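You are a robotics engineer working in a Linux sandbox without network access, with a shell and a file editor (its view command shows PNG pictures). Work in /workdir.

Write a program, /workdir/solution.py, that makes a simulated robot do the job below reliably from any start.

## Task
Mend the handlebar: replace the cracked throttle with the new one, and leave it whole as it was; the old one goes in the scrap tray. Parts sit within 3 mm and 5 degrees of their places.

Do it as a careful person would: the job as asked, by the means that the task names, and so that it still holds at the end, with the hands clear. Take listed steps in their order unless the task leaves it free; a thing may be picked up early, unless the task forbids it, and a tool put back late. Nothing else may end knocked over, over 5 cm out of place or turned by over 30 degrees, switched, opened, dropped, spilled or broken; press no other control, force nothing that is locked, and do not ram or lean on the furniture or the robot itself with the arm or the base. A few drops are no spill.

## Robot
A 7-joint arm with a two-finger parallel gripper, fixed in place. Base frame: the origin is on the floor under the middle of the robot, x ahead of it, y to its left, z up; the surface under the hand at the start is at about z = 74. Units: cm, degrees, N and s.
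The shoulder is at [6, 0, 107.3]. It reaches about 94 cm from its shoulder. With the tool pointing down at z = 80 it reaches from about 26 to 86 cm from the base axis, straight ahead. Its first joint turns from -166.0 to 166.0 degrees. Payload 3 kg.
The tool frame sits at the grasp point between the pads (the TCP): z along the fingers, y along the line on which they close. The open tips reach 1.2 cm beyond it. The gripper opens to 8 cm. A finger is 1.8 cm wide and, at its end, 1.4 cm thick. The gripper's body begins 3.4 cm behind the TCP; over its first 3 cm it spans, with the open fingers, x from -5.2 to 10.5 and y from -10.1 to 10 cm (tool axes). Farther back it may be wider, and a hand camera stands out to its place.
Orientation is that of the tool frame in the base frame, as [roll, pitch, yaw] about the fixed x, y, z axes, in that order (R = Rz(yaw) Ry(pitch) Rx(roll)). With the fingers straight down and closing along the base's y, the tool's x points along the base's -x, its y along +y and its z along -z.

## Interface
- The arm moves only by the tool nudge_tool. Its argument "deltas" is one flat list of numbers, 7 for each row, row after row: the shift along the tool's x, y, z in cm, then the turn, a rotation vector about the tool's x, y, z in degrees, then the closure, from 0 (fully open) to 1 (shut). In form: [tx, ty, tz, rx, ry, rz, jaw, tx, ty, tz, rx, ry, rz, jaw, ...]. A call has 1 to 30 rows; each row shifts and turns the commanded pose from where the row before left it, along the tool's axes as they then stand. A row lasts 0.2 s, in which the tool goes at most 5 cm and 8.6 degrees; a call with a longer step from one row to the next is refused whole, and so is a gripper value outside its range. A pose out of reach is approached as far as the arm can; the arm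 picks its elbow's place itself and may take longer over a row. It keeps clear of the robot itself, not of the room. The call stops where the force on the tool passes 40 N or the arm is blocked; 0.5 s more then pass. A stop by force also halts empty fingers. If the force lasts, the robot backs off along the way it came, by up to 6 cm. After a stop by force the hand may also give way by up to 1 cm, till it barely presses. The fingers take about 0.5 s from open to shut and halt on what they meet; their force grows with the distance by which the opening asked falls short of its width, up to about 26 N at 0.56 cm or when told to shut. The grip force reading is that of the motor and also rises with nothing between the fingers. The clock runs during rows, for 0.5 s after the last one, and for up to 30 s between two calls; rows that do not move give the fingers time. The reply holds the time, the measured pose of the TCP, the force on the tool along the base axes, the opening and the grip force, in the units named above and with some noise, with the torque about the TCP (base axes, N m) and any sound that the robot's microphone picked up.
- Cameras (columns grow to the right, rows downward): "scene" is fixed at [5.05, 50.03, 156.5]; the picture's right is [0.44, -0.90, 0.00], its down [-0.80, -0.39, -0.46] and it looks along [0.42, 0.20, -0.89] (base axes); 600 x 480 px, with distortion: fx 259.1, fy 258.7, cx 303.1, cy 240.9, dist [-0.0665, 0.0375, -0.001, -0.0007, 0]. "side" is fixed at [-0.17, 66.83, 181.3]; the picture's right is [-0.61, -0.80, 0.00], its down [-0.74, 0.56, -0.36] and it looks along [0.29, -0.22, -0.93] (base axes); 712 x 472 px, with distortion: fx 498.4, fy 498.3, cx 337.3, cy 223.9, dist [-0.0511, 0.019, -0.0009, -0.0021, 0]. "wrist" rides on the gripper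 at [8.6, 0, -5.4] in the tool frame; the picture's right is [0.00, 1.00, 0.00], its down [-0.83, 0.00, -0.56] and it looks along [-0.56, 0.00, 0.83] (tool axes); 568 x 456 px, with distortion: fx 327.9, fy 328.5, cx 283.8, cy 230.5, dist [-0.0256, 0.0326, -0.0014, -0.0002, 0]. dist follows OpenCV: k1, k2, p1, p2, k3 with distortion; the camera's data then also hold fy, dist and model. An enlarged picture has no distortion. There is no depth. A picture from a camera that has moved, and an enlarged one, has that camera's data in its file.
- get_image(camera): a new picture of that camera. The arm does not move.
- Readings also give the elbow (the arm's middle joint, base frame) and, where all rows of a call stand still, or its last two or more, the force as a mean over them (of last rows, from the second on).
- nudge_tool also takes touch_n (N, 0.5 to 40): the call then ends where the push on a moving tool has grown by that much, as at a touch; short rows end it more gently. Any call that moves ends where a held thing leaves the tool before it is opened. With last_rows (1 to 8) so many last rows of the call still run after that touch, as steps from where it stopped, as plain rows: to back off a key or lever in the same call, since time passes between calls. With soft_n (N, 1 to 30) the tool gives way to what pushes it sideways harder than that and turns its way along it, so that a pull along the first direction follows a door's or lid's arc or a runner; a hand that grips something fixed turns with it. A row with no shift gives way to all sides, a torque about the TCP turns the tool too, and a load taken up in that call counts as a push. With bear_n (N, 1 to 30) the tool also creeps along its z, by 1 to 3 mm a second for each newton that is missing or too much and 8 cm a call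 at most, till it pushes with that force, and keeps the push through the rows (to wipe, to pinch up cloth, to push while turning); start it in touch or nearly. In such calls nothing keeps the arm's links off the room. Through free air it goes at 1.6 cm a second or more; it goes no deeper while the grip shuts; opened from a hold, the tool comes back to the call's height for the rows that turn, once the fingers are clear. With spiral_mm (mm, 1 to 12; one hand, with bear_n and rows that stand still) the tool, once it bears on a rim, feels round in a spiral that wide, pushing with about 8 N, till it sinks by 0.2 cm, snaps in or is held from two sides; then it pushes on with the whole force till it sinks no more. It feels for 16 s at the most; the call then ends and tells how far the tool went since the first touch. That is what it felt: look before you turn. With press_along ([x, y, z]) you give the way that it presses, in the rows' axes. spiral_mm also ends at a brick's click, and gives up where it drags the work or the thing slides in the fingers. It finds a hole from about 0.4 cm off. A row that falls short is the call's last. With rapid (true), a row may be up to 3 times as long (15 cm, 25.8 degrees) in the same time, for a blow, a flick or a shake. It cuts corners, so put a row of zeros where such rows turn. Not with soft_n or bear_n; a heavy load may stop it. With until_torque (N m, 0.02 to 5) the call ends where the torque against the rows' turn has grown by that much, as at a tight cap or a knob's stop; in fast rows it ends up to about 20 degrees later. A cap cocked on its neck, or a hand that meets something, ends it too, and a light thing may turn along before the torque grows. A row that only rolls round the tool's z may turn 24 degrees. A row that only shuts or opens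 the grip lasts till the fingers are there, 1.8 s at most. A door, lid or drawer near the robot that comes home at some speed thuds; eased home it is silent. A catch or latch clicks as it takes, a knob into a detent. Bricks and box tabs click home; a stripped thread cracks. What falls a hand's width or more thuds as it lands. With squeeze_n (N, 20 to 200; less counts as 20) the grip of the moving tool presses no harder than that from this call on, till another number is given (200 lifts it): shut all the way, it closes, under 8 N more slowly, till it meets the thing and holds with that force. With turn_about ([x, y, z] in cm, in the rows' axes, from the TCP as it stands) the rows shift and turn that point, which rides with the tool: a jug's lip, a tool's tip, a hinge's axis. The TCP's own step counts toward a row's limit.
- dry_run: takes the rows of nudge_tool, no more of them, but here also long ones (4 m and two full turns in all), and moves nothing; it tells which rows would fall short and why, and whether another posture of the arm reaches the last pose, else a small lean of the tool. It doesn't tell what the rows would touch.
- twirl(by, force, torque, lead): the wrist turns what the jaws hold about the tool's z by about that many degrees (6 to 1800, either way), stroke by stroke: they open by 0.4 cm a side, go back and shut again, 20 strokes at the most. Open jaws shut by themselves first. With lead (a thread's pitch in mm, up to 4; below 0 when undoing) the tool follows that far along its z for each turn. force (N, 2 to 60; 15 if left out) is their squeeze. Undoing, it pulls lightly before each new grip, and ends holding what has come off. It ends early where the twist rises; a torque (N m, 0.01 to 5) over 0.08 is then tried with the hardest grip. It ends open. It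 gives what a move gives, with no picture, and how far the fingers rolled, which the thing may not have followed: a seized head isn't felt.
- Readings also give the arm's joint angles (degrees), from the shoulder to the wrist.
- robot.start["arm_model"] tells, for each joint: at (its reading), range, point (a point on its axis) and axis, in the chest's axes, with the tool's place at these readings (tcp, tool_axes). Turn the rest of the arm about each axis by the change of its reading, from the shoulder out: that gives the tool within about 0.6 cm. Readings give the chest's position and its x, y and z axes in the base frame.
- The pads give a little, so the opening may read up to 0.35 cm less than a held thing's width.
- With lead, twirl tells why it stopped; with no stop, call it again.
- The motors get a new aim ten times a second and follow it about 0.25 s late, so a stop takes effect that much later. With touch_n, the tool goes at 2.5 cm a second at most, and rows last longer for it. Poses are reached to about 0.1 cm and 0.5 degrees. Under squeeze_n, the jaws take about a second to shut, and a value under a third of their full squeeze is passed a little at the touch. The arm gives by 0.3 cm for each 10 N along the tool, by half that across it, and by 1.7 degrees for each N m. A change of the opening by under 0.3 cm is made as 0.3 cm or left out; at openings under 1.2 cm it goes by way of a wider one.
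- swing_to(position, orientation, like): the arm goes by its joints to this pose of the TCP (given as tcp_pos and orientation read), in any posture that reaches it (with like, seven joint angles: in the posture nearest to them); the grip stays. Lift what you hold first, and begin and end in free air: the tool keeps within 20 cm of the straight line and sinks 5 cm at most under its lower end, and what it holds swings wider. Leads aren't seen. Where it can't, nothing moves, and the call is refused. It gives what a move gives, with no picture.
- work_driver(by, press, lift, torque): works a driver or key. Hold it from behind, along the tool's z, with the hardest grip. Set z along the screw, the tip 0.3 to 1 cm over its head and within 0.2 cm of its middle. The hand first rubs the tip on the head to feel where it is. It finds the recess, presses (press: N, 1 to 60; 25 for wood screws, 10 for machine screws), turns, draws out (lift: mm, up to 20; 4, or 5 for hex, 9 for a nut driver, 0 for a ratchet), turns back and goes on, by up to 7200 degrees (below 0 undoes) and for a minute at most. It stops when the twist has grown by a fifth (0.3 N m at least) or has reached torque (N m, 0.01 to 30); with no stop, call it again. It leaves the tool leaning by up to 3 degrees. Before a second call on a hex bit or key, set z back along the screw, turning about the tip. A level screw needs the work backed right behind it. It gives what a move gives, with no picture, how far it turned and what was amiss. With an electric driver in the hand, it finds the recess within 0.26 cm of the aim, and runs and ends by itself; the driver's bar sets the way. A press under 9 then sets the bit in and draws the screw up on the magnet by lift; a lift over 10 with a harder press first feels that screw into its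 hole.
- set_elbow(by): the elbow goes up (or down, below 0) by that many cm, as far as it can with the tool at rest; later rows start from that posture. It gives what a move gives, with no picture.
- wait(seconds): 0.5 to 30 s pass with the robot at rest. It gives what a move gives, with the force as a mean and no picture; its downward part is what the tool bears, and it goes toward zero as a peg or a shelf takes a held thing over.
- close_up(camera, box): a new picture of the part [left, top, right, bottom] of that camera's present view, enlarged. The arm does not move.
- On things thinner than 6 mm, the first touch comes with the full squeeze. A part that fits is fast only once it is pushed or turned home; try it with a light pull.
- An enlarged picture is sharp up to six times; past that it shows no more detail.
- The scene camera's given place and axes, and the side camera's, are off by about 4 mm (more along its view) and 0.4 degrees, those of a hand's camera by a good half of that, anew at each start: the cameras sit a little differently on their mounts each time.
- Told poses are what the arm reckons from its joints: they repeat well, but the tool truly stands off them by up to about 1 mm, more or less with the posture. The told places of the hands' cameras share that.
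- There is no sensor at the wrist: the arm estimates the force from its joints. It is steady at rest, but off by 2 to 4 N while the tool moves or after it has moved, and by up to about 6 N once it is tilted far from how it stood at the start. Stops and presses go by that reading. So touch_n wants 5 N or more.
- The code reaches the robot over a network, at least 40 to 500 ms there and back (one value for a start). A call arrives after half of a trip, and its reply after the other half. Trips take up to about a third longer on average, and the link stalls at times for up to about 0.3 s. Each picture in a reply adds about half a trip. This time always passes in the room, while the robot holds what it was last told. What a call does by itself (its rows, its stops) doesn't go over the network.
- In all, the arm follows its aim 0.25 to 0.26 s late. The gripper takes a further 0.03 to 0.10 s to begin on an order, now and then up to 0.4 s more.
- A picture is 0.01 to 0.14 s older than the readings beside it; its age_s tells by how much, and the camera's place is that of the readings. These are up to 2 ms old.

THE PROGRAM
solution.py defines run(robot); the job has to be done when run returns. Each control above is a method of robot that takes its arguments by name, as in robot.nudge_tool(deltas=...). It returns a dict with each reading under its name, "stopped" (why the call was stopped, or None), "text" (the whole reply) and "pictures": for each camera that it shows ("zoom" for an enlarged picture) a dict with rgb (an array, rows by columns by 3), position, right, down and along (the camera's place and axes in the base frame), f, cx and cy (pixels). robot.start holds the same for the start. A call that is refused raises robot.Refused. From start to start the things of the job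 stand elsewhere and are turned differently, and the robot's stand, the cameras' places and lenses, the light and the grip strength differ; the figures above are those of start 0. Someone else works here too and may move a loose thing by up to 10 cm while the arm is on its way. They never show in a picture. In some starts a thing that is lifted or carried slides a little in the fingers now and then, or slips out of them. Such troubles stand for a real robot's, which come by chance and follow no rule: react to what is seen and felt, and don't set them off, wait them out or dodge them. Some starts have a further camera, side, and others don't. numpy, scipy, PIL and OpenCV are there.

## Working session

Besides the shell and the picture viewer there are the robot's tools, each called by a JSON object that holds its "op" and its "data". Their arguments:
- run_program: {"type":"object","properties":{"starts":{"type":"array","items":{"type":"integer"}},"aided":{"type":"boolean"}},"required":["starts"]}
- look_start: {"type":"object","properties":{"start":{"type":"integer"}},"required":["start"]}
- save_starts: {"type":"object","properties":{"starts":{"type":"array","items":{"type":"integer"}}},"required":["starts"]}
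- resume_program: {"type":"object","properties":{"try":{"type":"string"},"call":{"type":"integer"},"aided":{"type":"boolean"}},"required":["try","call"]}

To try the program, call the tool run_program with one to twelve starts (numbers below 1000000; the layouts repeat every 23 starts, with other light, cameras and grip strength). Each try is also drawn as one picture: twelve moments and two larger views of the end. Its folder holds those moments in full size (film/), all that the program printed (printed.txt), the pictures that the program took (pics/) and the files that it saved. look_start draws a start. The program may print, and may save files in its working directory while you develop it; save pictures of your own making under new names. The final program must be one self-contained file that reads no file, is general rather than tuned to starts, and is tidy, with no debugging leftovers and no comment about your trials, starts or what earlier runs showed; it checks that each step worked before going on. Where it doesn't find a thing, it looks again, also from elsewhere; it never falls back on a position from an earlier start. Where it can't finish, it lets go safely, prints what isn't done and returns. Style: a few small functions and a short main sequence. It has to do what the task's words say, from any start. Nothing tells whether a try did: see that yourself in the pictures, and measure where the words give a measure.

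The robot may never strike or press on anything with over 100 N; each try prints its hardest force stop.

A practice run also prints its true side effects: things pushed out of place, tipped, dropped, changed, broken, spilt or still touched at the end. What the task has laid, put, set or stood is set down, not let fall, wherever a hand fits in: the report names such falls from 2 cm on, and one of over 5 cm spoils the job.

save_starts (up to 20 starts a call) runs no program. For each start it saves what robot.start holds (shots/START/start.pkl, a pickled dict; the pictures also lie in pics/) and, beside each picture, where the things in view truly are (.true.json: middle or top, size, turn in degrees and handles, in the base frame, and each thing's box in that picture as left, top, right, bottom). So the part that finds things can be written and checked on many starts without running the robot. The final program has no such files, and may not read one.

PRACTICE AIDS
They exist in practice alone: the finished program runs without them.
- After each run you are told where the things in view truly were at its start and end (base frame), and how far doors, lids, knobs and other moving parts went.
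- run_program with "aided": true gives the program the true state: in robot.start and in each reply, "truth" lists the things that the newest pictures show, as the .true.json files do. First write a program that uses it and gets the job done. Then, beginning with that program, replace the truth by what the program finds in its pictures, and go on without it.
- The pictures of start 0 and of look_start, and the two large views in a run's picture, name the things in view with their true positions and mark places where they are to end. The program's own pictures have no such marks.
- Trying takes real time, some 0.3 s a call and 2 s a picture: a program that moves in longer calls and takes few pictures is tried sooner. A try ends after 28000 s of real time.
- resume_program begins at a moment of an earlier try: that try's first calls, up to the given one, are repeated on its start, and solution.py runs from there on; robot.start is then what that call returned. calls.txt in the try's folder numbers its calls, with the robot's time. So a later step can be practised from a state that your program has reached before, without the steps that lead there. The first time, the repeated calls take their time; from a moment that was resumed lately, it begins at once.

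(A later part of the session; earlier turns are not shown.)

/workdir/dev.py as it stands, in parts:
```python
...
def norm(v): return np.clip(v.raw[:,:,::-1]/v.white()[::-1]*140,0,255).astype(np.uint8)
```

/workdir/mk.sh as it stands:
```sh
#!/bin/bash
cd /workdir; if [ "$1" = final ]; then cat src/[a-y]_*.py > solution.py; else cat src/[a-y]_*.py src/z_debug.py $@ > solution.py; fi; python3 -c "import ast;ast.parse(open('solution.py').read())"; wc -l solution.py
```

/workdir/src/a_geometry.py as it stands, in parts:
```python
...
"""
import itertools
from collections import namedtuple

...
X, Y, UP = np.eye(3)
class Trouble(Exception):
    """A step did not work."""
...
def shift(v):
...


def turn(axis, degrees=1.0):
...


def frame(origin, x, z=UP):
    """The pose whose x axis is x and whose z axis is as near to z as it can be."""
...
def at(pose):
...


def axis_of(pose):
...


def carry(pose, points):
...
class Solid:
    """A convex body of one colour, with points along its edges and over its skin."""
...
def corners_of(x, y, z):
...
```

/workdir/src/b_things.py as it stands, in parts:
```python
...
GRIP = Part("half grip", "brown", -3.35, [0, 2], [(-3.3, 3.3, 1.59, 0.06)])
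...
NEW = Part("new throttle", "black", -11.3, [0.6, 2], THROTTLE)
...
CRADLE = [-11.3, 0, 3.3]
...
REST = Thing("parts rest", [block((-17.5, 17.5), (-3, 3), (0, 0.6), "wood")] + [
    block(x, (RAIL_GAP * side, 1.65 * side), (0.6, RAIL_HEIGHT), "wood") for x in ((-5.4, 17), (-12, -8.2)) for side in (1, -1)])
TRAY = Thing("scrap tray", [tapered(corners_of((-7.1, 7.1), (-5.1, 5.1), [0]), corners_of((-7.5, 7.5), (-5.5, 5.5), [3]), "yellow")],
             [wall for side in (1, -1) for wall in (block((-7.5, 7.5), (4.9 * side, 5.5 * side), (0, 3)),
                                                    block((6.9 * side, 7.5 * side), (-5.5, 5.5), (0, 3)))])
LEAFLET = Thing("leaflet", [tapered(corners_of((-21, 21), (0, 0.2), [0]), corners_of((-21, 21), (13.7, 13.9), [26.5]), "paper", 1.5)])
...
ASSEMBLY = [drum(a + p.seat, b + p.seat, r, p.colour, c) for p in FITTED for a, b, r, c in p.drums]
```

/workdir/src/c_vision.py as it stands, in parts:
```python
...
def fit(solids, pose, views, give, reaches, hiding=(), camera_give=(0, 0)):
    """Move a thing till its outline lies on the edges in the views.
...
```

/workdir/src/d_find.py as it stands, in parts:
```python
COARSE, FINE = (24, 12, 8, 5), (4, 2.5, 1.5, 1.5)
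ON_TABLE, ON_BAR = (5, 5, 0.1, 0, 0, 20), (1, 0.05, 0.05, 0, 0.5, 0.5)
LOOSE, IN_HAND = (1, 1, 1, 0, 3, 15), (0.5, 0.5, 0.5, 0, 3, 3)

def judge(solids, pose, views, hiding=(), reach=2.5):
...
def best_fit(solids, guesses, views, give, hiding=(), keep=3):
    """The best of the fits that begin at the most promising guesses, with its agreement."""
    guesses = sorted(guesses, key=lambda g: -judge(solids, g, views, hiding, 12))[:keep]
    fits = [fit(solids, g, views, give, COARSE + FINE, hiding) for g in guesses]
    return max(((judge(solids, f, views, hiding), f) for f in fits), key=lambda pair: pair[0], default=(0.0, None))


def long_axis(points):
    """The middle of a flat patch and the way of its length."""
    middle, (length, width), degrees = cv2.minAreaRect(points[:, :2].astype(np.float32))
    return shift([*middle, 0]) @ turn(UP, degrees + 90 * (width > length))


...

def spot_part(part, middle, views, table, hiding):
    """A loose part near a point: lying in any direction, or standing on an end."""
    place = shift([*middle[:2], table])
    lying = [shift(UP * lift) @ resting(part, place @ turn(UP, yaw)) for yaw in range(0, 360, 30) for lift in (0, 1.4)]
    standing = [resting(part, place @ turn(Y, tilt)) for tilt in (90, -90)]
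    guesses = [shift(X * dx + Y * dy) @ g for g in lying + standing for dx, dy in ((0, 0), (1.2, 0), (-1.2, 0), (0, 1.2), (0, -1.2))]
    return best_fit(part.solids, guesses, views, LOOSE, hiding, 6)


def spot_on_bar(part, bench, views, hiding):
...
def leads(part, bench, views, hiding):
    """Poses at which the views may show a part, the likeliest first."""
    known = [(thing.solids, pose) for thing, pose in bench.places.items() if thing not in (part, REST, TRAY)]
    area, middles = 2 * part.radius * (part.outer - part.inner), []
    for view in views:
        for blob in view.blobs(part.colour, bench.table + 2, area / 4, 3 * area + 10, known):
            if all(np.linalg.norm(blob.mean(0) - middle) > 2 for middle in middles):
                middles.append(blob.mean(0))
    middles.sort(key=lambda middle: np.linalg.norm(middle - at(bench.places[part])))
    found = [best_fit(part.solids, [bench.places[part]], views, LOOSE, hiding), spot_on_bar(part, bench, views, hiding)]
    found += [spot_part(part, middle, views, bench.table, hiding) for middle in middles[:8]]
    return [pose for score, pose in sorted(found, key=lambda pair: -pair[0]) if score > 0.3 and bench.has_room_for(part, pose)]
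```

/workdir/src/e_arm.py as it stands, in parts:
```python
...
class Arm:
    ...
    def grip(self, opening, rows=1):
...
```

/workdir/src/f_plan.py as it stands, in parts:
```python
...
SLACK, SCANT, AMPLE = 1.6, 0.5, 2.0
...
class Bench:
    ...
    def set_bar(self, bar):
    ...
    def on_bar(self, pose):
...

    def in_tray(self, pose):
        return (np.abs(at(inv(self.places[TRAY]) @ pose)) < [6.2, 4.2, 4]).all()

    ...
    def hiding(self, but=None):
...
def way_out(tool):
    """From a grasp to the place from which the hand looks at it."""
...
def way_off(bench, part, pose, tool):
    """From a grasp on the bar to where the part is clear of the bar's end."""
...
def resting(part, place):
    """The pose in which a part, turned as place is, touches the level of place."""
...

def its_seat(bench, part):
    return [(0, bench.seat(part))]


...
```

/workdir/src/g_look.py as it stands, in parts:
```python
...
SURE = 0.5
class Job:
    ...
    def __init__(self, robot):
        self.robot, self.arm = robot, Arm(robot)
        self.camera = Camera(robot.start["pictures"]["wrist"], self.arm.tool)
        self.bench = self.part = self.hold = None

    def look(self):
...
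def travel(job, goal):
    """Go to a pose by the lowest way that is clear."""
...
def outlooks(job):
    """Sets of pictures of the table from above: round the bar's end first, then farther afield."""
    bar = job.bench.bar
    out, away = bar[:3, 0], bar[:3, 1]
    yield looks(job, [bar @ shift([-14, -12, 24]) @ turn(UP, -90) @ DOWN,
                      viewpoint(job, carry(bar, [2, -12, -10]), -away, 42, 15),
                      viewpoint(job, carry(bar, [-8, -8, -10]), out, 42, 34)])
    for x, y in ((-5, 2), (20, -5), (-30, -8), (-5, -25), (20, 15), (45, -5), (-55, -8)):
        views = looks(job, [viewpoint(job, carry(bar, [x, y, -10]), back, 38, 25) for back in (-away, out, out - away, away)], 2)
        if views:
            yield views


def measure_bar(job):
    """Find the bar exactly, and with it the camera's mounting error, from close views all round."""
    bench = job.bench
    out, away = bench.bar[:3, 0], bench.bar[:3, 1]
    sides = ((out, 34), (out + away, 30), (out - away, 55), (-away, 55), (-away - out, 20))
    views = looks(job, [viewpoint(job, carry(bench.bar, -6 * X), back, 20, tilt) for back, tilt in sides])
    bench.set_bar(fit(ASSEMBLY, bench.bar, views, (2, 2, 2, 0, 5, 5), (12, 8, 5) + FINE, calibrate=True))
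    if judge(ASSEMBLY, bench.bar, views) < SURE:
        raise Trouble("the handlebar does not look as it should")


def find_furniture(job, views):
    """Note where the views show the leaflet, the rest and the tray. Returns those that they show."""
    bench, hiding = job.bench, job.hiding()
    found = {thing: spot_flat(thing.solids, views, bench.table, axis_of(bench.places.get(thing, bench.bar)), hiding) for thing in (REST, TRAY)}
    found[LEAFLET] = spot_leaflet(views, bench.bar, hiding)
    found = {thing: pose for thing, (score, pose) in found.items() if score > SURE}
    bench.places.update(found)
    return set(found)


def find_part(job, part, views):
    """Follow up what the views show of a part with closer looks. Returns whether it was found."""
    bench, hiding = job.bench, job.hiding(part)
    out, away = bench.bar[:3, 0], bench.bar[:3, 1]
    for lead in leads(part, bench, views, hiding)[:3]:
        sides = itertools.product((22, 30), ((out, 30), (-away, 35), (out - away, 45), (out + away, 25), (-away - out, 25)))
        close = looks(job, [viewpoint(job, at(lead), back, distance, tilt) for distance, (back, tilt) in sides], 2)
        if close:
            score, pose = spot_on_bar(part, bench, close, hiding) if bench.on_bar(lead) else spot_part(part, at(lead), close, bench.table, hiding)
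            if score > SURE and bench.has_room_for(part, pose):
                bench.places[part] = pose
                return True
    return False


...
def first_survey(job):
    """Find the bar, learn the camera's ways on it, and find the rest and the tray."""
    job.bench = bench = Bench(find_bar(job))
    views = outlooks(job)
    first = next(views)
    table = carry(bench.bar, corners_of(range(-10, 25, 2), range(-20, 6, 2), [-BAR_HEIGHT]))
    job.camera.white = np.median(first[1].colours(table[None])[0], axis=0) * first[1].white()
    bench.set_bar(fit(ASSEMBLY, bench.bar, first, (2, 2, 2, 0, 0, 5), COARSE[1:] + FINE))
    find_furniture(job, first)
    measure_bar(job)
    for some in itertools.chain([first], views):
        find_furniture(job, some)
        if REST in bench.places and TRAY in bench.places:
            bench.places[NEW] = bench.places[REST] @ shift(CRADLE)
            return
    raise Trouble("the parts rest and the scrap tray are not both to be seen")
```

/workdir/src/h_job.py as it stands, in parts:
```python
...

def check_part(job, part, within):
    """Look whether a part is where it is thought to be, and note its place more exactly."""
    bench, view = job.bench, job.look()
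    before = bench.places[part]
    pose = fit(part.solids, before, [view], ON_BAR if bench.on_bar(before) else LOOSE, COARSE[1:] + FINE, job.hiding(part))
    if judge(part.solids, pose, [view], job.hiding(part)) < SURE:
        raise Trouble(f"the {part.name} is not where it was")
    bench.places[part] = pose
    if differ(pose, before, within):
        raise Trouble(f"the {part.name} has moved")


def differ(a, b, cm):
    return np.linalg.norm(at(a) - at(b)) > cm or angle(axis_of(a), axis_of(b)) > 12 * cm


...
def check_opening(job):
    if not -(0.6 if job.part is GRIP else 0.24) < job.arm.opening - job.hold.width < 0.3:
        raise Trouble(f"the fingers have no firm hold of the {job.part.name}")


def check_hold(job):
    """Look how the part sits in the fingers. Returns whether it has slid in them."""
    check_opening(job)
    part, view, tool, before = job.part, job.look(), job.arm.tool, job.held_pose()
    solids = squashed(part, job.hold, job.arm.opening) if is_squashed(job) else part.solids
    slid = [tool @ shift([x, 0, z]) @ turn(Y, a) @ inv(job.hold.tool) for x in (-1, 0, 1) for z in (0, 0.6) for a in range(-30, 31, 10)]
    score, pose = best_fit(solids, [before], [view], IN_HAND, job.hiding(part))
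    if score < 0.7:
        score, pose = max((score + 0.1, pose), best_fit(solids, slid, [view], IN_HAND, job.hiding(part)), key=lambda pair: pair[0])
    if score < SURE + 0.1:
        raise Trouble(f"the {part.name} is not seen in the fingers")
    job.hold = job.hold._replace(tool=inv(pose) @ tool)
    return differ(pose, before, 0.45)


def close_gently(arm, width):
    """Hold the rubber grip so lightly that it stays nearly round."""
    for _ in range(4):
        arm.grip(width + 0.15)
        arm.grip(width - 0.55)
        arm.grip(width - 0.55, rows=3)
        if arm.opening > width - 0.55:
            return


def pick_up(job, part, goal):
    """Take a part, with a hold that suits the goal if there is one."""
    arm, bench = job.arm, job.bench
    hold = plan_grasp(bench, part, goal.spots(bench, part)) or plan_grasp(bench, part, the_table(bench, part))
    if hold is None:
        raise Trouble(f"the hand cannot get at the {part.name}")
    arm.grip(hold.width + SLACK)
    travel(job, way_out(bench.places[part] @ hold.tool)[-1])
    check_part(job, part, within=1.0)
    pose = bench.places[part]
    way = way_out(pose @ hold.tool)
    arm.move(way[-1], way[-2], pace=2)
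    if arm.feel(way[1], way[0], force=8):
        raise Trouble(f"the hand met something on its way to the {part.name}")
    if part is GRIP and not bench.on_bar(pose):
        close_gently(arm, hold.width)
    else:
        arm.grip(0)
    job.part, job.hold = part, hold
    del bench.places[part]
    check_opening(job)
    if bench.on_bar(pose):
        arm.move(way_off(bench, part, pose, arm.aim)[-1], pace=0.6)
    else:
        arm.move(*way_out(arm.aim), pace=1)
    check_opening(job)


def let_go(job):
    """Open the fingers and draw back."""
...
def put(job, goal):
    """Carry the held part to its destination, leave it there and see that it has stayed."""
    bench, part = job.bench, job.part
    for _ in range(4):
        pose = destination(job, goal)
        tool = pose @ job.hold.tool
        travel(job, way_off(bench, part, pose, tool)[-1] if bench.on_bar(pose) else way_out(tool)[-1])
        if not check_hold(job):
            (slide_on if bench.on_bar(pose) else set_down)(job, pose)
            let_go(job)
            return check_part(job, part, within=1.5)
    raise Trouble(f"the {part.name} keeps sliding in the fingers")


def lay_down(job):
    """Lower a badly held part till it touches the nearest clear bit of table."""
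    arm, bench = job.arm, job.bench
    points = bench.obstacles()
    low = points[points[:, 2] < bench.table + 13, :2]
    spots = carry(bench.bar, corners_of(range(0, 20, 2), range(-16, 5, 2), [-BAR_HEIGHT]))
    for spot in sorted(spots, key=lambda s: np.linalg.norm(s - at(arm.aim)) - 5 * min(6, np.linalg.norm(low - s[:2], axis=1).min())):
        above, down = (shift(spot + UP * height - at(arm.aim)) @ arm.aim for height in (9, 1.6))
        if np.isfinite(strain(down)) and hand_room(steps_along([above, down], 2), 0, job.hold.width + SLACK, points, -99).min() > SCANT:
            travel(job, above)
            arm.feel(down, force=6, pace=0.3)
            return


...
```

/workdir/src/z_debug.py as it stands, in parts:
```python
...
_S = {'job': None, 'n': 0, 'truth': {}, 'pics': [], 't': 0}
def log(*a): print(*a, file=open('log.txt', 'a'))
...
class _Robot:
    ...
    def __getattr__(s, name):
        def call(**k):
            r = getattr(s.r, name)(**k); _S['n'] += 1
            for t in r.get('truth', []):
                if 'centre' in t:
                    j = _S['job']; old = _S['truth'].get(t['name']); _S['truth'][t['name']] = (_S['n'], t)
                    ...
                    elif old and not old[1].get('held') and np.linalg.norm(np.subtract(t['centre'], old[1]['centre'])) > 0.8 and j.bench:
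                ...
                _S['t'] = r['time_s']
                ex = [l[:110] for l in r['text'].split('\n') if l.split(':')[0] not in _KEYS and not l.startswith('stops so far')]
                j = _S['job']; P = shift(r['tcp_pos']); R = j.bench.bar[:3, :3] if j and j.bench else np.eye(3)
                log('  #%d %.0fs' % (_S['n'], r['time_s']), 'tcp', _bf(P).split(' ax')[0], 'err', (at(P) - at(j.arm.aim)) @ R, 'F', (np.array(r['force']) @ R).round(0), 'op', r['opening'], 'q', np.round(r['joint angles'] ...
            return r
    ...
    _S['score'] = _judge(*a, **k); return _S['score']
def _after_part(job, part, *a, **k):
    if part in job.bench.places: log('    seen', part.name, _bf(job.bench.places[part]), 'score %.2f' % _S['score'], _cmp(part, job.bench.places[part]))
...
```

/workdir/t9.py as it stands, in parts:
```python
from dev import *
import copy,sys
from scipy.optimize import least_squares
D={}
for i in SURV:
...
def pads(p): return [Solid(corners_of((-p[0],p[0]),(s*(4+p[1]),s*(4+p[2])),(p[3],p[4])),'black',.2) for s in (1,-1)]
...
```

```bash
cd /workdir && python3 - <<'E'
def sub(f,a,b):
    s=open(f).read(); assert s.count(a)==1,(f,a,s.count(a)); open(f,'w').write(s.replace(a,b))
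sub('src/a_geometry.py','import itertools\n','import copy\nimport itertools\n')
sub('src/b_things.py','''HAND = ''','''OPEN_PADS = [Solid(corners_of((-0.81, 0.89), (3.97 * side, 4.94 * side), (-0.56, 0.97)), "black", 0.2) for side in (1, -1)]
HAND = ''')
sub('src/d_find.py','''def long_axis(points):''','''def find_mounting(views):
    """Find the camera's mounting error from where it sees the open fingers' pads."""
    views = [copy.copy(view) for view in views]
    for view in views:
        view.told, view.fingers = view.camera.mount, []
    fit(OPEN_PADS, np.eye(4), views, np.zeros(6), COARSE[1:] + FINE, camera_give=(0.3, 0.1))


def long_axis(points):''')
sub('src/d_find.py','''def spot_part(part, middle, views, table, hiding):
    """A loose part near a point: lying in any direction, or standing on an end."""
    place = shift([*middle[:2], table])
    lying = [shift(UP * lift) @ resting(part, place @ turn(UP, yaw)) for yaw in range(0, 360, 30) for lift in (0, 1.4)]
    standing = [resting(part, place @ turn(Y, tilt)) for tilt in (90, -90)]
    guesses = [shift(X * dx + Y * dy) @ g for g in lying + standing for dx, dy in ((0, 0), (1.2, 0), (-1.2, 0), (0, 1.2), (0, -1.2))]
    return best_fit(part.solids, guesses, views, LOOSE, hiding, 6)
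''','''def spot_part(part, middle, views, table, hiding):
    """A loose part near a point: lying in any direction, or standing on an end."""
    place = shift([*middle[:2], table])
    flat = [shift(UP * lift) @ resting(part, place @ turn(UP, yaw)) for yaw in range(0, 360, 30) for lift in (0, 1.4)]
    standing = [resting(part, place @ turn(Y, tilt)) for tilt in (90, -90)]
    guesses = [shift(X * dx + Y * dy) @ g for g in flat + standing for dx, dy in ((0, 0), (1.2, 0), (-1.2, 0), (0, 1.2), (0, -1.2))]
    return best_fit(part.solids, guesses, views, FALLEN, hiding, 6)
''')
sub('src/d_find.py','LOOSE, IN_HAND = (1, 1, 1, 0, 3, 15), ','LOOSE, FALLEN, IN_HAND = (1, 1, 1, 0, 3, 15), (1, 1, 1, 0, 10, 15), ')
sub('src/d_find.py','''    middles.sort(key=lambda middle: np.linalg.norm(middle - at(bench.places[part])))
''','''    middles = [middle for middle in middles if np.linalg.norm(middle - carry(bench.bar, -10 * X)) < 45]
    middles.sort(key=lambda middle: np.linalg.norm(middle - at(bench.places[part])))
''')
sub('src/d_find.py','if score > 0.3 and','if score > 0.35 and')
sub('src/f_plan.py','''def its_seat(''','''def lying(part, pose, floor):
    """The pose of a part that has sunk from a pose till it lies level on a floor."""
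    return resting(part, frame([*at(pose)[:2], floor], axis_of(pose) * [1, 1, 0] + 1e-6))


def its_seat(''')
f='src/g_look.py'
sub(f,'((-5, 2), (20, -5), (-30, -8), (-5, -25), (20, 15), (45, -5), (-55, -8))','((-5, 2), (18, -6), (-28, -8), (-5, -22))')
sub(f,'"""Find the bar exactly, and with it the camera\'s mounting error, from close views all round."""','"""Find the bar exactly from close views all round, which also refine the camera\'s mounting."""')
sub(f,'calibrate=True','camera_give=(0.06, 0.25)')
sub(f,'''    bench.set_bar(fit(ASSEMBLY, bench.bar, first,''','''    find_mounting(first)
    bench.set_bar(fit(ASSEMBLY, bench.bar, first,''')
sub(f,'''    """Note where the views show the leaflet, the rest and the tray. Returns those that they show."""''','''    """Note where the views show the leaflet, the rest and the tray."""''')
sub(f,'''    found = {thing: pose for thing, (score, pose) in found.items() if score > SURE}
    bench.places.update(found)
    return set(found)
''','''    bench.places.update({thing: pose for thing, (score, pose) in found.items() if score > SURE})
''')
sub(f,'''        if REST in bench.places and TRAY in bench.places:
            bench.places[NEW] = bench.places[REST] @ shift(CRADLE)
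            return
    raise Trouble("the parts rest and the scrap tray are not both to be seen")
''','''        if {REST, TRAY, LEAFLET} <= set(bench.places):
            break
    if not {REST, TRAY} <= set(bench.places):
        raise Trouble("the parts rest and the scrap tray are not both to be seen")
    bench.places[NEW] = bench.places[REST] @ shift(CRADLE)
''')
sub(f,'itertools.product((22, 30), ','itertools.product((25, 32), ')
sub(f,'''            score, pose = spot_on_bar(part, bench, close, hiding) if bench.on_bar(lead) else spot_part(part, at(lead), close, bench.table, hiding)
''','''            afresh = spot_on_bar(part, bench, close, hiding) if bench.on_bar(lead) else spot_part(part, at(lead), close, bench.table, hiding)
            score, pose = better(best_fit(part.solids, [lead], close, bench.give_at(lead), hiding), afresh)
''')
sub('src/d_find.py','''    return max(((judge(solids, f, views, hiding), f) for f in fits), key=lambda pair: pair[0], default=(0.0, None))
''','''    return better(*((judge(solids, f, views, hiding), f) for f in fits))


def better(*finds):
    return max(finds, key=lambda find: find[0], default=(0.0, None))
''')
sub('src/f_plan.py','''    def in_tray(self''','''    def give_at(self, pose):
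        return ON_BAR if self.on_bar(pose) else LOOSE

    def in_tray(self''')
sub(f,'self.bench = self.part = self.hold = None','self.bench = self.part = self.hold = self.firm_opening = None')
f='src/h_job.py'
s=open(f).read()
a=s.index('def check_part'); b=s.index('def differ')
s=s[:a]+'''def check_part(job, part):
    """Look whether a part is about where it is thought to be, and note its place more exactly."""
    bench, before = job.bench, job.bench.places[part]
    settled = lying(part, before, carry(before, part.skin)[:, 2].min())
    guesses = [before, settled] if differ(settled, before, 0.6) else [before]
    score, pose = best_fit(part.solids, guesses, [job.look()], bench.give_at(before), job.hiding(part))
    if score < SURE:
        raise Trouble(f"the {part.name} is not where it was")
    bench.places[part] = pose


'''+s[b:]
open(f,'w').write(s)
sub(f,'''    if not -(0.6 if job.part is GRIP else 0.24) < job.arm.opening - job.hold.width < 0.3:
        raise Trouble(f"the fingers have no firm hold of the {job.part.name}")
''','''    if abs(job.arm.opening - job.firm_opening) > 0.16:
        raise Trouble(f"the {job.part.name} is slipping out of the fingers")
''')
sub(f,'''    if score < 0.7:
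        score, pose = max((score + 0.1, pose), best_fit(solids, slid, [view], IN_HAND, job.hiding(part)), key=lambda pair: pair[0])
    if score < SURE + 0.1:
''','''    if score < 0.75:
        other, other_pose = best_fit(solids, slid, [view], IN_HAND, job.hiding(part))
        score, pose = (other, other_pose) if other > score + 0.1 else (score, pose)
    if score < SURE:
''')
sub(f,'''        if arm.opening > width - 0.55:
            return
''','''        if width - 0.51 < arm.opening < width - 0.15:
            return True
    return False


def close_firmly(arm, width):
    arm.grip(0)
    return -0.4 < arm.opening - width < 0.3
''')
sub(f,'''    travel(job, way_out(bench.places[part] @ hold.tool)[-1])
    check_part(job, part, within=1.0)
    pose = bench.places[part]
    way''','''    before = bench.places[part]
    travel(job, way_out(before @ hold.tool)[-1])
    check_part(job, part)
    pose = bench.places[part]
    if differ(pose, before, 1.0):
        return
    way''')
sub(f,'''    if part is GRIP and not bench.on_bar(pose):
        close_gently(arm, hold.width)
    else:
        arm.grip(0)
    job.part, job.hold = part, hold
    del bench.places[part]
    check_opening(job)
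''','''    close = close_gently if part is GRIP and not bench.on_bar(pose) else close_firmly
    if not close(arm, hold.width):
        arm.grip(hold.width + SLACK)
        raise Trouble(f"the fingers have not closed on the {part.name}")
    job.part, job.hold, job.firm_opening = part, hold, arm.opening
    del bench.places[part]
''')
sub(f,'''        travel(job, way_off(bench, part, pose, tool)[-1] if bench.on_bar(pose) else way_out(tool)[-1])''','''        travel(job, shift(UP * 2.5) @ way_off(bench, part, pose, tool)[-1] if bench.on_bar(pose) else way_out(tool)[-1])''')
sub(f,'return check_part(job, part, within=1.5)','return check_part(job, part)')
sub(f,'''        lay_down(job)
    let_go(job)
''','''        lay_down(job)
    let_go(job)
    if not threaded:
        bench.places[part] = lying(part, bench.places[part], bench.table)
''')
sub(f,'''            pick_up(job, part, goal)
            put(job, goal)
''','''            pick_up(job, part, goal)
            if job.part:
                put(job, goal)
''')
f='src/z_debug.py'
sub(f,'''def _after_part(''','''_best_fit = best_fit
def best_fit(*a, **k):
    out = _best_fit(*a, **k); _S['score'] = out[0]; return out
def _after_part(''')
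E
./mk.sh; cat > sm.sh <<'E'
#!/bin/bash
# summary of runs: lowest scores, troubles, moves
for d in /workdir/runs/$1*/; do echo "== $(basename $d) $(grep -m1 '    bar' $d/log.txt | sed 's/.*cam/cam/; s/\[(.*//') zerr $(grep -m1 'seen bar end' $d/log.txt | sed 's/.*truth err//')"; grep -h '    held\|    seen' $d/log.txt | sed 's/ *\(held\|seen\) \([a-z ]*\).*score \([0-9.]*\).*/\3 \1 \2/' | sort -n | head -3 | tr '\n' ';'; echo; grep -h 'TROUBLE\|MOVED\|Error' $d/log.txt | cut -c1-200; done
E
chmod +x sm.sh
```

```text
1200 solution.py
```

{"op": "run_program", "data": {"starts": [9,10,11,12,13,14], "aided": true}}

```text
start 9: the program ran to its end; ended at 344 s after 172 calls; force stops 0; side effects: none; picture: runs/027_start9/film.png
truly, at the start (base frame, cm): new throttle middle [37.3, 17.5, 77.3], turned -41.0 degrees; spacer collar middle [53.6, 26.5, 84.5], turned 45.0 degrees; half grip middle [56.4, 23.6, 84.5], turned 135.0 degrees; bar end cap middle [58.9, 21.1, 84.5], turned 135.0 degrees; cracked throttle middle [50.8, 29.3, 84.5], turned -45.0 degrees; scrap tray top [53.6, 31.8, 74.4], turned 155.0 degrees
truly, at the end (base frame, cm): new throttle middle [50.8, 29.3, 84.5], turned -134.0 degrees; spacer collar middle [53.5, 26.5, 84.5], turned -135.0 degrees; half grip middle [56.4, 23.7, 84.5], turned -135.0 degrees; bar end cap middle [58.9, 21.1, 84.5], turned 45.0 degrees; cracked throttle middle [53.7, 31.8, 76.5], turned -125.0 degrees; scrap tray top [53.6, 31.8, 74.4], turned 155.0 degrees; scrap tray middle [53.6, 31.8, 75.5], turned 155.0 degrees; parts rest middle [45.9, 10.0, 75.0], turned -41.0 degrees; leaflet middle [73.5, 45.5, 87.3], turned -47.0 degrees
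Going over it again: stopped in row 4: the held thing left the tool; the commanded pose is now the measured one

start 10: the program ran to its end; ended at 318 s after 179 calls; force stops 0; side effects: none; picture: runs/027_start10/film.png
truly, at the start (base frame, cm): new throttle middle [49.8, 39.7, 77.3], turned -28.0 degrees; spacer collar middle [60.6, 40.6, 84.5], turned 45.0 degrees; half grip middle [63.5, 37.8, 84.5], turned 135.0 degrees; bar end cap middle [66.0, 35.3, 84.5], turned 135.0 degrees; cracked throttle middle [57.9, 43.4, 84.5], turned -45.0 degrees; scrap tray top [33.3, 46.0, 74.4], turned -45.0 degrees
truly, at the end (base frame, cm): new throttle middle [57.8, 43.4, 84.5], turned -135.0 degrees; spacer collar middle [60.6, 40.7, 84.5], turned -135.0 degrees; half grip middle [63.5, 37.8, 84.5], turned -135.0 degrees; bar end cap middle [66.0, 35.3, 84.5], turned -135.0 degrees; cracked throttle middle [33.2, 45.4, 76.5], turned 80.0 degrees; scrap tray top [33.3, 46.0, 74.4], turned -45.0 degrees; scrap tray middle [33.3, 46.0, 75.5], turned -45.0 degrees; parts rest middle [59.9, 34.4, 75.0], turned -28.0 degrees

start 11: the program ran to its end; ended at 394 s after 175 calls; force stops 0; side effects: none; picture: runs/027_start11/film.png
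truly, at the start (base frame, cm): new throttle middle [49.3, 40.4, 77.3], turned -47.0 degrees; spacer collar middle [60.6, 40.6, 84.5], turned 45.0 degrees; half grip middle [63.5, 37.8, 84.5], turned 135.0 degrees; bar end cap middle [66.0, 35.3, 84.5], turned 135.0 degrees; cracked throttle middle [57.9, 43.4, 84.5], turned -45.0 degrees; scrap tray top [33.3, 46.0, 74.4], turned -45.0 degrees; scrap tray middle [33.3, 46.0, 75.5], turned -45.0 degrees
truly, at the end (base frame, cm): new throttle middle [57.8, 43.4, 84.5], turned -135.0 degrees; spacer collar middle [60.6, 40.6, 84.5], turned -135.0 degrees; half grip middle [63.4, 37.8, 84.5], turned 45.0 degrees; bar end cap middle [66.0, 35.3, 84.5], turned 45.0 degrees; cracked throttle middle [33.7, 45.9, 76.5], turned 179.0 degrees; scrap tray top [33.3, 46.0, 74.4], turned -45.0 degrees; scrap tray middle [33.3, 46.0, 75.5], turned -45.0 degrees; parts rest middle [57.0, 32.1, 75.0], turned -47.0 degrees

start 12: the program ran to its end; ended at 326 s after 181 calls; force stops 0; side effects: none; picture: runs/027_start12/film.png
truly, at the start (base frame, cm): new throttle middle [34.6, 36.3, 77.3], turned -35.0 degrees; spacer collar middle [46.5, 40.6, 84.5], turned 45.0 degrees; half grip middle [49.3, 37.8, 84.5], turned 135.0 degrees; bar end cap middle [51.8, 35.3, 84.5], turned 135.0 degrees; cracked throttle middle [43.7, 43.4, 84.5], turned -45.0 degrees; scrap tray top [19.2, 46.0, 74.4], turned -45.0 degrees; parts rest middle [43.9, 29.8, 75.0], turned -35.0 degrees
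truly, at the end (base frame, cm): new throttle middle [43.7, 43.4, 84.5], turned -135.0 degrees; spacer collar middle [46.5, 40.7, 84.5], turned 45.0 degrees; half grip middle [49.3, 37.8, 84.5], turned 45.0 degrees; bar end cap middle [51.8, 35.3, 84.5], turned -135.0 degrees; cracked throttle middle [19.0, 45.7, 76.5], turned 40.0 degrees; scrap tray top [19.2, 46.0, 74.4], turned -45.0 degrees; scrap tray middle [19.2, 46.0, 75.5], turned -45.0 degrees; parts rest middle [44.1, 30.1, 75.0], turned -35.0 degrees

start 13: the program ran to its end; ended at 319 s after 179 calls; force stops 0; side effects: none; picture: runs/027_start13/film.png
truly, at the start (base frame, cm): new throttle middle [38.5, 41.3, 77.3], turned -25.0 degrees; spacer collar middle [50.0, 44.2, 84.5], turned 45.0 degrees; half grip middle [52.9, 41.3, 84.5], turned 135.0 degrees; bar end cap middle [55.4, 38.8, 84.5], turned 135.0 degrees; cracked throttle middle [47.2, 46.9, 84.5], turned -45.0 degrees; scrap tray top [22.7, 49.6, 74.4], turned -45.0 degrees
truly, at the end (base frame, cm): new throttle middle [47.2, 46.9, 84.5], turned -134.0 degrees; spacer collar middle [50.0, 44.2, 84.5], turned 45.0 degrees; half grip middle [52.8, 41.3, 84.5], turned 45.0 degrees; bar end cap middle [55.4, 38.8, 84.5], turned 45.0 degrees; cracked throttle middle [23.0, 48.9, 76.5], turned 103.0 degrees; scrap tray top [22.7, 49.6, 74.4], turned -45.0 degrees; scrap tray middle [22.7, 49.6, 75.5], turned -45.0 degrees; parts rest middle [48.7, 36.5, 75.0], turned -25.0 degrees

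start 14: the program ran to its end; ended at 372 s after 204 calls; force stops 0; side effects: none; picture: runs/027_start14/film.png
truly, at the start (base frame, cm): new throttle middle [18.1, 46.4, 77.3], turned -8.0 degrees; spacer collar middle [29.2, 56.6, 84.5], turned 90.0 degrees; half grip middle [33.2, 56.6, 84.5], turned 180.0 degrees; bar end cap middle [36.7, 56.6, 84.5], turned 180.0 degrees; cracked throttle middle [25.2, 56.6, 84.5], turned 0.0 degrees; scrap tray top [23.9, 60.2, 74.4], turned -25.0 degrees; parts rest middle [29.3, 44.8, 75.0], turned -8.0 degrees; scrap tray middle [23.9, 60.2, 75.5], turned -25.0 degrees
truly, at the end (base frame, cm): new throttle middle [25.2, 56.6, 84.5], turned 90.0 degrees; spacer collar middle [29.1, 56.6, 84.5], turned 90.0 degrees; half grip middle [33.2, 56.6, 84.5], turned 90.0 degrees; bar end cap middle [36.7, 56.6, 84.5], turned 90.0 degrees; cracked throttle middle [24.1, 59.1, 76.5], turned 113.0 degrees; scrap tray top [23.9, 60.2, 74.4], turned -25.0 degrees; scrap tray middle [23.9, 60.2, 75.5], turned -25.0 degrees; parts rest middle [29.2, 44.7, 75.0], turned -8.0 degrees; leaflet middle [24.7, 83.9, 87.3], turned 8.0 degrees
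Going over it again: the fingers have not closed on the half grip
```

```bash
cd /workdir; ./sm.sh 027; grep -B6 -A28 TROUBLE runs/027_start9/log.txt | cut -c1-170;  grep -B14 -A1 TROUBLE runs/027_start14/log.txt | cut -c1-200
```

```text
== 027_start10 cam [0.22 0.1  0.06] [0.12 0.07 0.02]  zerr  [ 0.05 -0.14 -0.01]
0.70 seen half grip ;0.74 seen cracked throttle ;0.77 held half grip in tool ;
== 027_start11 cam [ 0.08 -0.05  0.32] [0.04 0.03 0.09]  zerr  [-0.1  -0.1   0.04]
0.72 seen half grip ;0.78 seen new throttle ;0.81 held cracked throttle in tool ;
== 027_start12 cam [-0.03 -0.03  0.02] [0.11 0.04 0.02]  zerr  [0.1  0.09 0.03]
0.78 held bar end cap in tool ;0.78 seen cracked throttle ;0.79 seen new throttle ;
== 027_start13 cam [ 0.24  0.26 -0.14] [ 0.09  0.01 -0.01]  zerr  [-0.15 -0.05  0.02]
0.71 seen cracked throttle ;0.77 seen cracked throttle ;0.78 held bar end cap in tool ;
== 027_start14 cam [-0.09  0.07 -0.31] [0.16 0.11 0.15]  zerr  [-0.06 -0.02  0.05]
0.75 seen cracked throttle ;0.79 seen new throttle ;0.79 seen new throttle ;
TROUBLE the fingers have not closed on the half grip
== 027_start9 cam [0.08 0.2  0.1 ] [0.06 0.22 0.07]  zerr  [-0.27 -0.02  0.01]
0.68 seen cracked throttle ;0.76 held cracked throttle in tool ;0.76 held half grip in tool ;
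TROUBLE stopped in row 4: the held thing left the tool; the commanded pose is now the measured one
  #57 91s tcp [  3.04 -16.79   0.63] err [-0.07 -0.01  0.17] F [-1. -0. -3.] op 3.46 q [  10.   24. -137.]  
check_hold
      true in tool [-0.12  0.04  0.43] -156.0 90
    held spacer collar in tool [-0.27  0.06  0.29] ax [1. 0. 0.] at [  2.78 -16.86   0.34] ax[ 1.    0.08 -0.  ] score 0.86 truth err [-0.14 -0.03  0.14]
set_down 
  #59 93s tcp [  3.21 -16.7   -4.05] err [0.2  0.04 0.  ] F [-1.  0. -0.] op 0.0 q [  23.   18. -146.]  ['stopped in row 4: the held thing left the tool; the commanded po
TROUBLE stopped in row 4: the held thing left the tool; the commanded pose is now the measured one
get_clear
let_go
  #60 94s tcp [  3.09 -16.7   -4.08] err [-0.12 -0.01 -0.03] F [-1.  1. -1.] op 5.2 q [  23.   18. -146.]  ['mean force: [-0.67, 0.6, -0.95]']
  #61 96s tcp [  3.07 -16.73   3.19] err [-0.11 -0.04 -0.06] F [ 0.  0. -1.] op 5.2 q [   3.   28. -132.]  
survey spacer collar
  #62 100s tcp [-14.05 -12.05  24.04] err [-0.05 -0.05  0.04] F [-0.  0.  0.] op 5.2 q [-4. 62. -8.]  
  #64 102s tcp [  2.12 -16.49  22.5 ] err [ 0.06  0.02 -0.09] F [-2.  0. -2.] op 5.2 q [-12.  80. -25.]  
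  #66 106s tcp [ 6.86 -7.9  19.38] err [-0.03  0.06  0.04] F [-1. -1. -1.] op 5.2 q [  -0.   56. -123.]  
find_part cracked throttle 
  #68 126s tcp [-6.92  0.04 15.57] err [ 0.06  0.04 -0.06] F [-0.  0. -2.] op 5.2 q [  -4.   50. -102.]  
  #70 130s tcp [-11.28  -5.67  15.21] err [-0.05  0.    0.01] F [-2.  1. -1.] op 5.2 q [ -2.  47. -12.]  
    seen cracked throttle [-11.3  -0.    0. ] ax[ 1. -0. -0.] score 0.80 truth err [-0.2  -0.11 -0.  ]
find_part spacer collar 
  #72 135s tcp [  7.06 -16.69   8.57] err [ 0.07  0.09 -0.09] F [-1. -0. -3.] op 5.2 q [  -9.   34. -122.]  
  #74 139s tcp [  2.69 -22.47   8.31] err [-0.05 -0.02  0.08] F [-1. -0. -2.] op 5.2 q [-10.  35. -32.]  
    seen spacer collar [  2.64 -16.75  -7.04] ax[-1.   -0.07 -0.01] score 0.97 truth err [-0.13 -0.06 -0.03]
    bar [58.6 21.4 84.5] [ 0.71 -0.7   0.  ] cam [0.08 0.2  0.1 ] [0.06 0.22 0.07] [('parts rest', '[ -1.15 -17.13 -10.56] ax[ 1.    0.07 -0.  ]'), ('scrap tray', '[-11.0
pick_up cracked throttle 
  #76 142s tcp [  2.69 -22.46   8.32] err [0.   0.01 0.01] F [-1. -0. -2.] op 5.2 q [-10.  35. -33.]  ['mean force: [-0.83, 0.43, -2.02]']
  #77 145s tcp [-8.19  0.01  7.55] err [-0.08  0.01  0.06] F [-2. -1. -2.] op 5.2 q [  18.   46. -121.]  
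check_part cracked throttle
    seen cracked throttle [-11.4    0.     0.02] ax[ 1.  0. -0.] score 0.80 truth err [-0.3  -0.1   0.01]
  #79 146s tcp [-8.57 -0.    5.12] err [ 0.08 -0.    0.08] F [-2. -1. -2.] op 5.2 q [  21.   44. -122.]  
  #80 150s tcp [-9.38 -0.01  0.26] err [-0.03 -0.02 -0.05] F [-1. -0. -1.] op 5.2 q [  24.   38. -124.] {'touch_n': 8} 
  #81 151s tcp [-9.38  0.01  0.27] err [-0.04  0.01 -0.04] F [-1.  0. -2.] op 3.41 q [  24.   38. -124.]  ['mean force: [-0.57, 0.99, -1.48]']
  #82 156s tcp [6.74 0.   0.18] err [-0.01 -0.   -0.13] F [-1. -1. -0.] op 3.41 q [  24.   46. -138.]  
  #83 162s tcp [-10.26   8.34  -1.01] err [0.01 0.13 0.14] F [-2. -1. -1.] op 3.41 q [   3.   73. -184.]  
check_hold
  #134 243s tcp [  2.11 -13.01  -7.02] err [ 0.05 -0.02 -0.1 ] F [0. 1. 2.] op 4.75 q [  -6.   22. -114.] {'touch_n': 8} 
  #135 244s tcp [  2.12 -13.01  -7.  ] err [ 0.06 -0.02 -0.08] F [0. 0. 3.] op 3.35 q [  -6.   22. -114.]  ['mean force: [0.04, 0.6, 3.14]']
  #136 246s tcp [  2.09 -13.02  -6.92] err [ 0.03 -0.03 -0.  ] F [-0.  1.  2.] op 2.24 q [  -6.   22. -114.]  ['mean force: [-0.13, 0.81, 2.75]', 'stopped in row 1: the held thing left the tool; the c
  #137 247s tcp [  2.07 -13.02  -6.92] err [ 0.01 -0.03 -0.  ] F [-0.  1.  3.] op 2.67 q [  -6.   22. -114.]  ['mean force: [-0.58, 0.73, 3.19]']
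  #138 249s tcp [  2.08 -13.01  -6.9 ] err [ 0.02 -0.02  0.02] F [0. 1. 4.] op 3.38 q [  -6.   22. -114.]  ['mean force: [-0.07, 1.09, 3.8]']
  #139 250s tcp [  2.07 -13.01  -6.91] err [ 0.01 -0.02  0.01] F [-0.  1.  4.] op 2.59 q [  -6.   22. -114.]  ['mean force: [-0.3, 0.94, 3.84]', 'stopped in row 1: the held thing left the tool; the co
  #140 251s tcp [  2.07 -13.01  -6.9 ] err [ 0.01 -0.02  0.02] F [-0.  1.  4.] op 2.59 q [  -6.   22. -114.]  ['mean force: [-0.36, 0.91, 3.67]']
  #141 252s tcp [  2.07 -13.01  -6.9 ] err [ 0.01 -0.02  0.02] F [-0.  1.  4.] op 3.29 q [  -6.   22. -114.]  ['mean force: [-0.36, 0.92, 3.92]']
  #142 253s tcp [  2.07 -13.01  -6.93] err [ 0.01 -0.02 -0.01] F [-0.  1.  4.] op 2.67 q [  -6.   22. -114.]  ['mean force: [-0.36, 0.92, 3.92]', 'stopped in row 1: the held thing left the tool; the c
  #143 254s tcp [  2.06 -13.03  -6.91] err [ 0.   -0.04  0.01] F [0. 0. 3.] op 2.27 q [  -6.   22. -114.]  ['mean force: [-0.2, 0.23, 3.98]', 'stopped in row 3: the held thing left the tool; the comma
  #144 255s tcp [  2.06 -13.03  -6.92] err [ 0.   -0.04 -0.  ] F [0. 0. 3.] op 3.32 q [  -6.   22. -114.]  ['mean force: [0.09, 0.27, 3.18]']
  #145 256s tcp [  2.06 -13.04  -6.93] err [ 0.   -0.05 -0.01] F [0. 0. 3.] op 2.59 q [  -6.   22. -114.]  ['mean force: [0.15, 0.12, 2.79]', 'stopped in row 1: the held thing left the tool; the comma
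  #146 258s tcp [  2.06 -13.03  -6.92] err [ 0.   -0.04 -0.  ] F [ 0. -0.  2.] op 2.59 q [  -6.   22. -114.]  ['mean force: [0.16, 0.11, 2.53]']
  #147 259s tcp [  2.06 -13.04  -6.92] err [ 0.   -0.05 -0.  ] F [0. 0. 3.] op 4.78 q [  -6.   22. -114.]  ['mean force: [0.17, 0.07, 2.75]']
TROUBLE the fingers have not closed on the half grip
get_clear
```

```bash
cd /workdir && cat > x3.py <<'E'

def run(robot):
    def g(*ws,show=True,**k):
        rows=[]
        for w in ws: rows+=[0,0,0,0,0,0,1-w/8]
        r=robot.nudge_tool(deltas=rows,**k)
        if show: print('%.2f/%.0f%s'%(r['opening'],r['grasp_force'],'!' if r['stopped'] else ''),end=' ')
    for w in (2.8,2.7,2.6):
        print('\ndirect',w,end=': ')
        for _ in range(4): g(4.8,show=False); g(w); g(w,w,w); print(end='| ')
        print('\nfrom3.3',w,end=': ')
        for _ in range(4): g(3.35,show=False); g(w); g(w,w,w); print(end='| ')
        print('\nrows',w,end=': ')
        for _ in range(4): g(3.6,show=False); g(w,w,w,w,w); g(w,w,w); print(end='| ')
        print('\nsq',w,end=': ')
        for _ in range(4): g(3.6,show=False); g(w,squeeze_n=20); g(w,w,w); print(end='| ')
        g(4.8,squeeze_n=200,show=False)
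E
cat src/[a-y]_*.py x3.py > solution.py
```

```text
(no output)
```

{"op": "resume_program", "data": {"try": "027_start14", "call": 134}}

```text
start 14: the program ran to its end; ended at 414 s after 147 calls; force stops 0; side effects: none; picture: runs/028_start14/film.png
truly, at the start (base frame, cm): new throttle middle [18.1, 46.4, 77.3], turned -8.0 degrees; spacer collar middle [29.2, 56.6, 84.5], turned 90.0 degrees; half grip middle [33.2, 56.6, 84.5], turned 180.0 degrees; bar end cap middle [36.7, 56.6, 84.5], turned 180.0 degrees; cracked throttle middle [25.2, 56.6, 84.5], turned 0.0 degrees; scrap tray top [23.9, 60.2, 74.4], turned -25.0 degrees; parts rest middle [29.3, 44.8, 75.0], turned -8.0 degrees; scrap tray middle [23.9, 60.2, 75.5], turned -25.0 degrees
truly, at the end (base frame, cm): new throttle middle [25.2, 56.6, 84.5], turned 90.0 degrees; spacer collar middle [29.1, 56.6, 84.5], turned 90.0 degrees; half grip middle [37.9, 43.5, 77.2], turned -98.0 degrees; bar end cap middle [44.1, 42.6, 77.3], turned 104.0 degrees; cracked throttle middle [24.1, 59.1, 76.5], turned 113.0 degrees; scrap tray top [23.9, 60.2, 74.4], turned -25.0 degrees; parts rest middle [29.3, 44.8, 75.0], turned -8.0 degrees; scrap tray middle [23.9, 60.2, 75.5], turned -25.0 degrees; leaflet middle [24.7, 83.9, 87.3], turned 8.0 degrees

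direct 2.8: 2.86/4 2.86/4 | 2.75/0! 2.86/4 | 2.89/4 2.89/4 | 2.78/0! 2.89/4 | 
from3.3 2.8: 2.81/0! 2.83/0 | 2.78/0! 2.89/4 | 2.78/0! 2.89/4 | 2.78/0! 2.89/4 | 
rows 2.8: 2.83/0! 2.86/5 | 2.81/0! 2.81/4 | 2.75/6! 2.75/7 | 2.86/5 2.86/4 | 
sq 2.8: 2.81/0! 2.83/1 | 2.81/5 2.81/5 | 2.83/6 2.81/5! | 2.89/4 2.89/4 | 
direct 2.7: 2.67/0! 2.81/5 | 2.67/8! 2.67/8 | 2.81/5 2.81/5 | 2.62/4! 2.78/6 | 
from3.3 2.7: 2.30/19! 2.78/5 | 2.65/9! 2.65/9 | 2.65/9! 2.65/9 | 2.73/0! 2.78/6 | 
rows 2.7: 2.65/9! 2.65/9 | 2.46/5! 2.78/6 | 2.73/0! 2.78/6 | 2.73/0! 2.81/5 | 
sq 2.7: 2.81/5 2.81/6 | 2.81/5 2.81/6 | 2.81/5 2.81/5 | 2.62/31 2.67/0! | 
direct 2.6: 2.40/26! 2.62/2 | 2.59/0! 2.73/6 | 2.35/4! 2.73/7 | 2.62/1! 2.70/7 | 
from3.3 2.6: 2.62/1! 2.24/22! | 2.62/0! 2.70/5! | 2.59/10! 2.59/10 | 2.24/22! 2.73/6 | 
rows 2.6: 2.57/11! 2.57/11 | 2.57/0! 2.73/6 | 2.59/0! 2.73/6 | 2.54/1! 2.73/5 | 
sq 2.6: 2.73/6 2.75/6 | 2.70/7 2.70/7 | 2.73/7 2.73/6 | 2.59/34 2.62/2! |
```

```bash
cd /workdir && python3 - <<'E'
def sub(f,a,b):
    s=open(f).read(); assert s.count(a)==1,(f,a,s.count(a)); open(f,'w').write(s.replace(a,b))
f='src/h_job.py'
s=open(f).read()
a=s.index('def close_gently'); b=s.index('def close_firmly')
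s=s[:a]+'''def close_gently(arm, width):
    """Hold the rubber grip so lightly that it stays nearly round. The jaws take a while to settle on it."""
    for _ in range(6):
        arm.grip(width + 0.4)
        arm.grip(width - 0.48, rows=3)
        arm.grip(width - 0.48, rows=4)
        if not arm.reading["stopped"] and 3 < arm.reading["grasp_force"] < 13 and arm.opening < width - 0.15:
            return True
    return False


'''+s[b:]
open(f,'w').write(s)
sub(f,'job.firm_opening) > 0.16:','job.firm_opening) > (0.25 if job.part is GRIP else 0.16):')
sub('src/z_debug.py',"'op', r['opening'],","'op', r['opening'], r['grasp_force'],")
sub('src/z_debug.py',"not l.startswith('stops so far')","not l.startswith(('stops so far', 'mean force'))")
E
./mk.sh
```

```text
1200 solution.py
```

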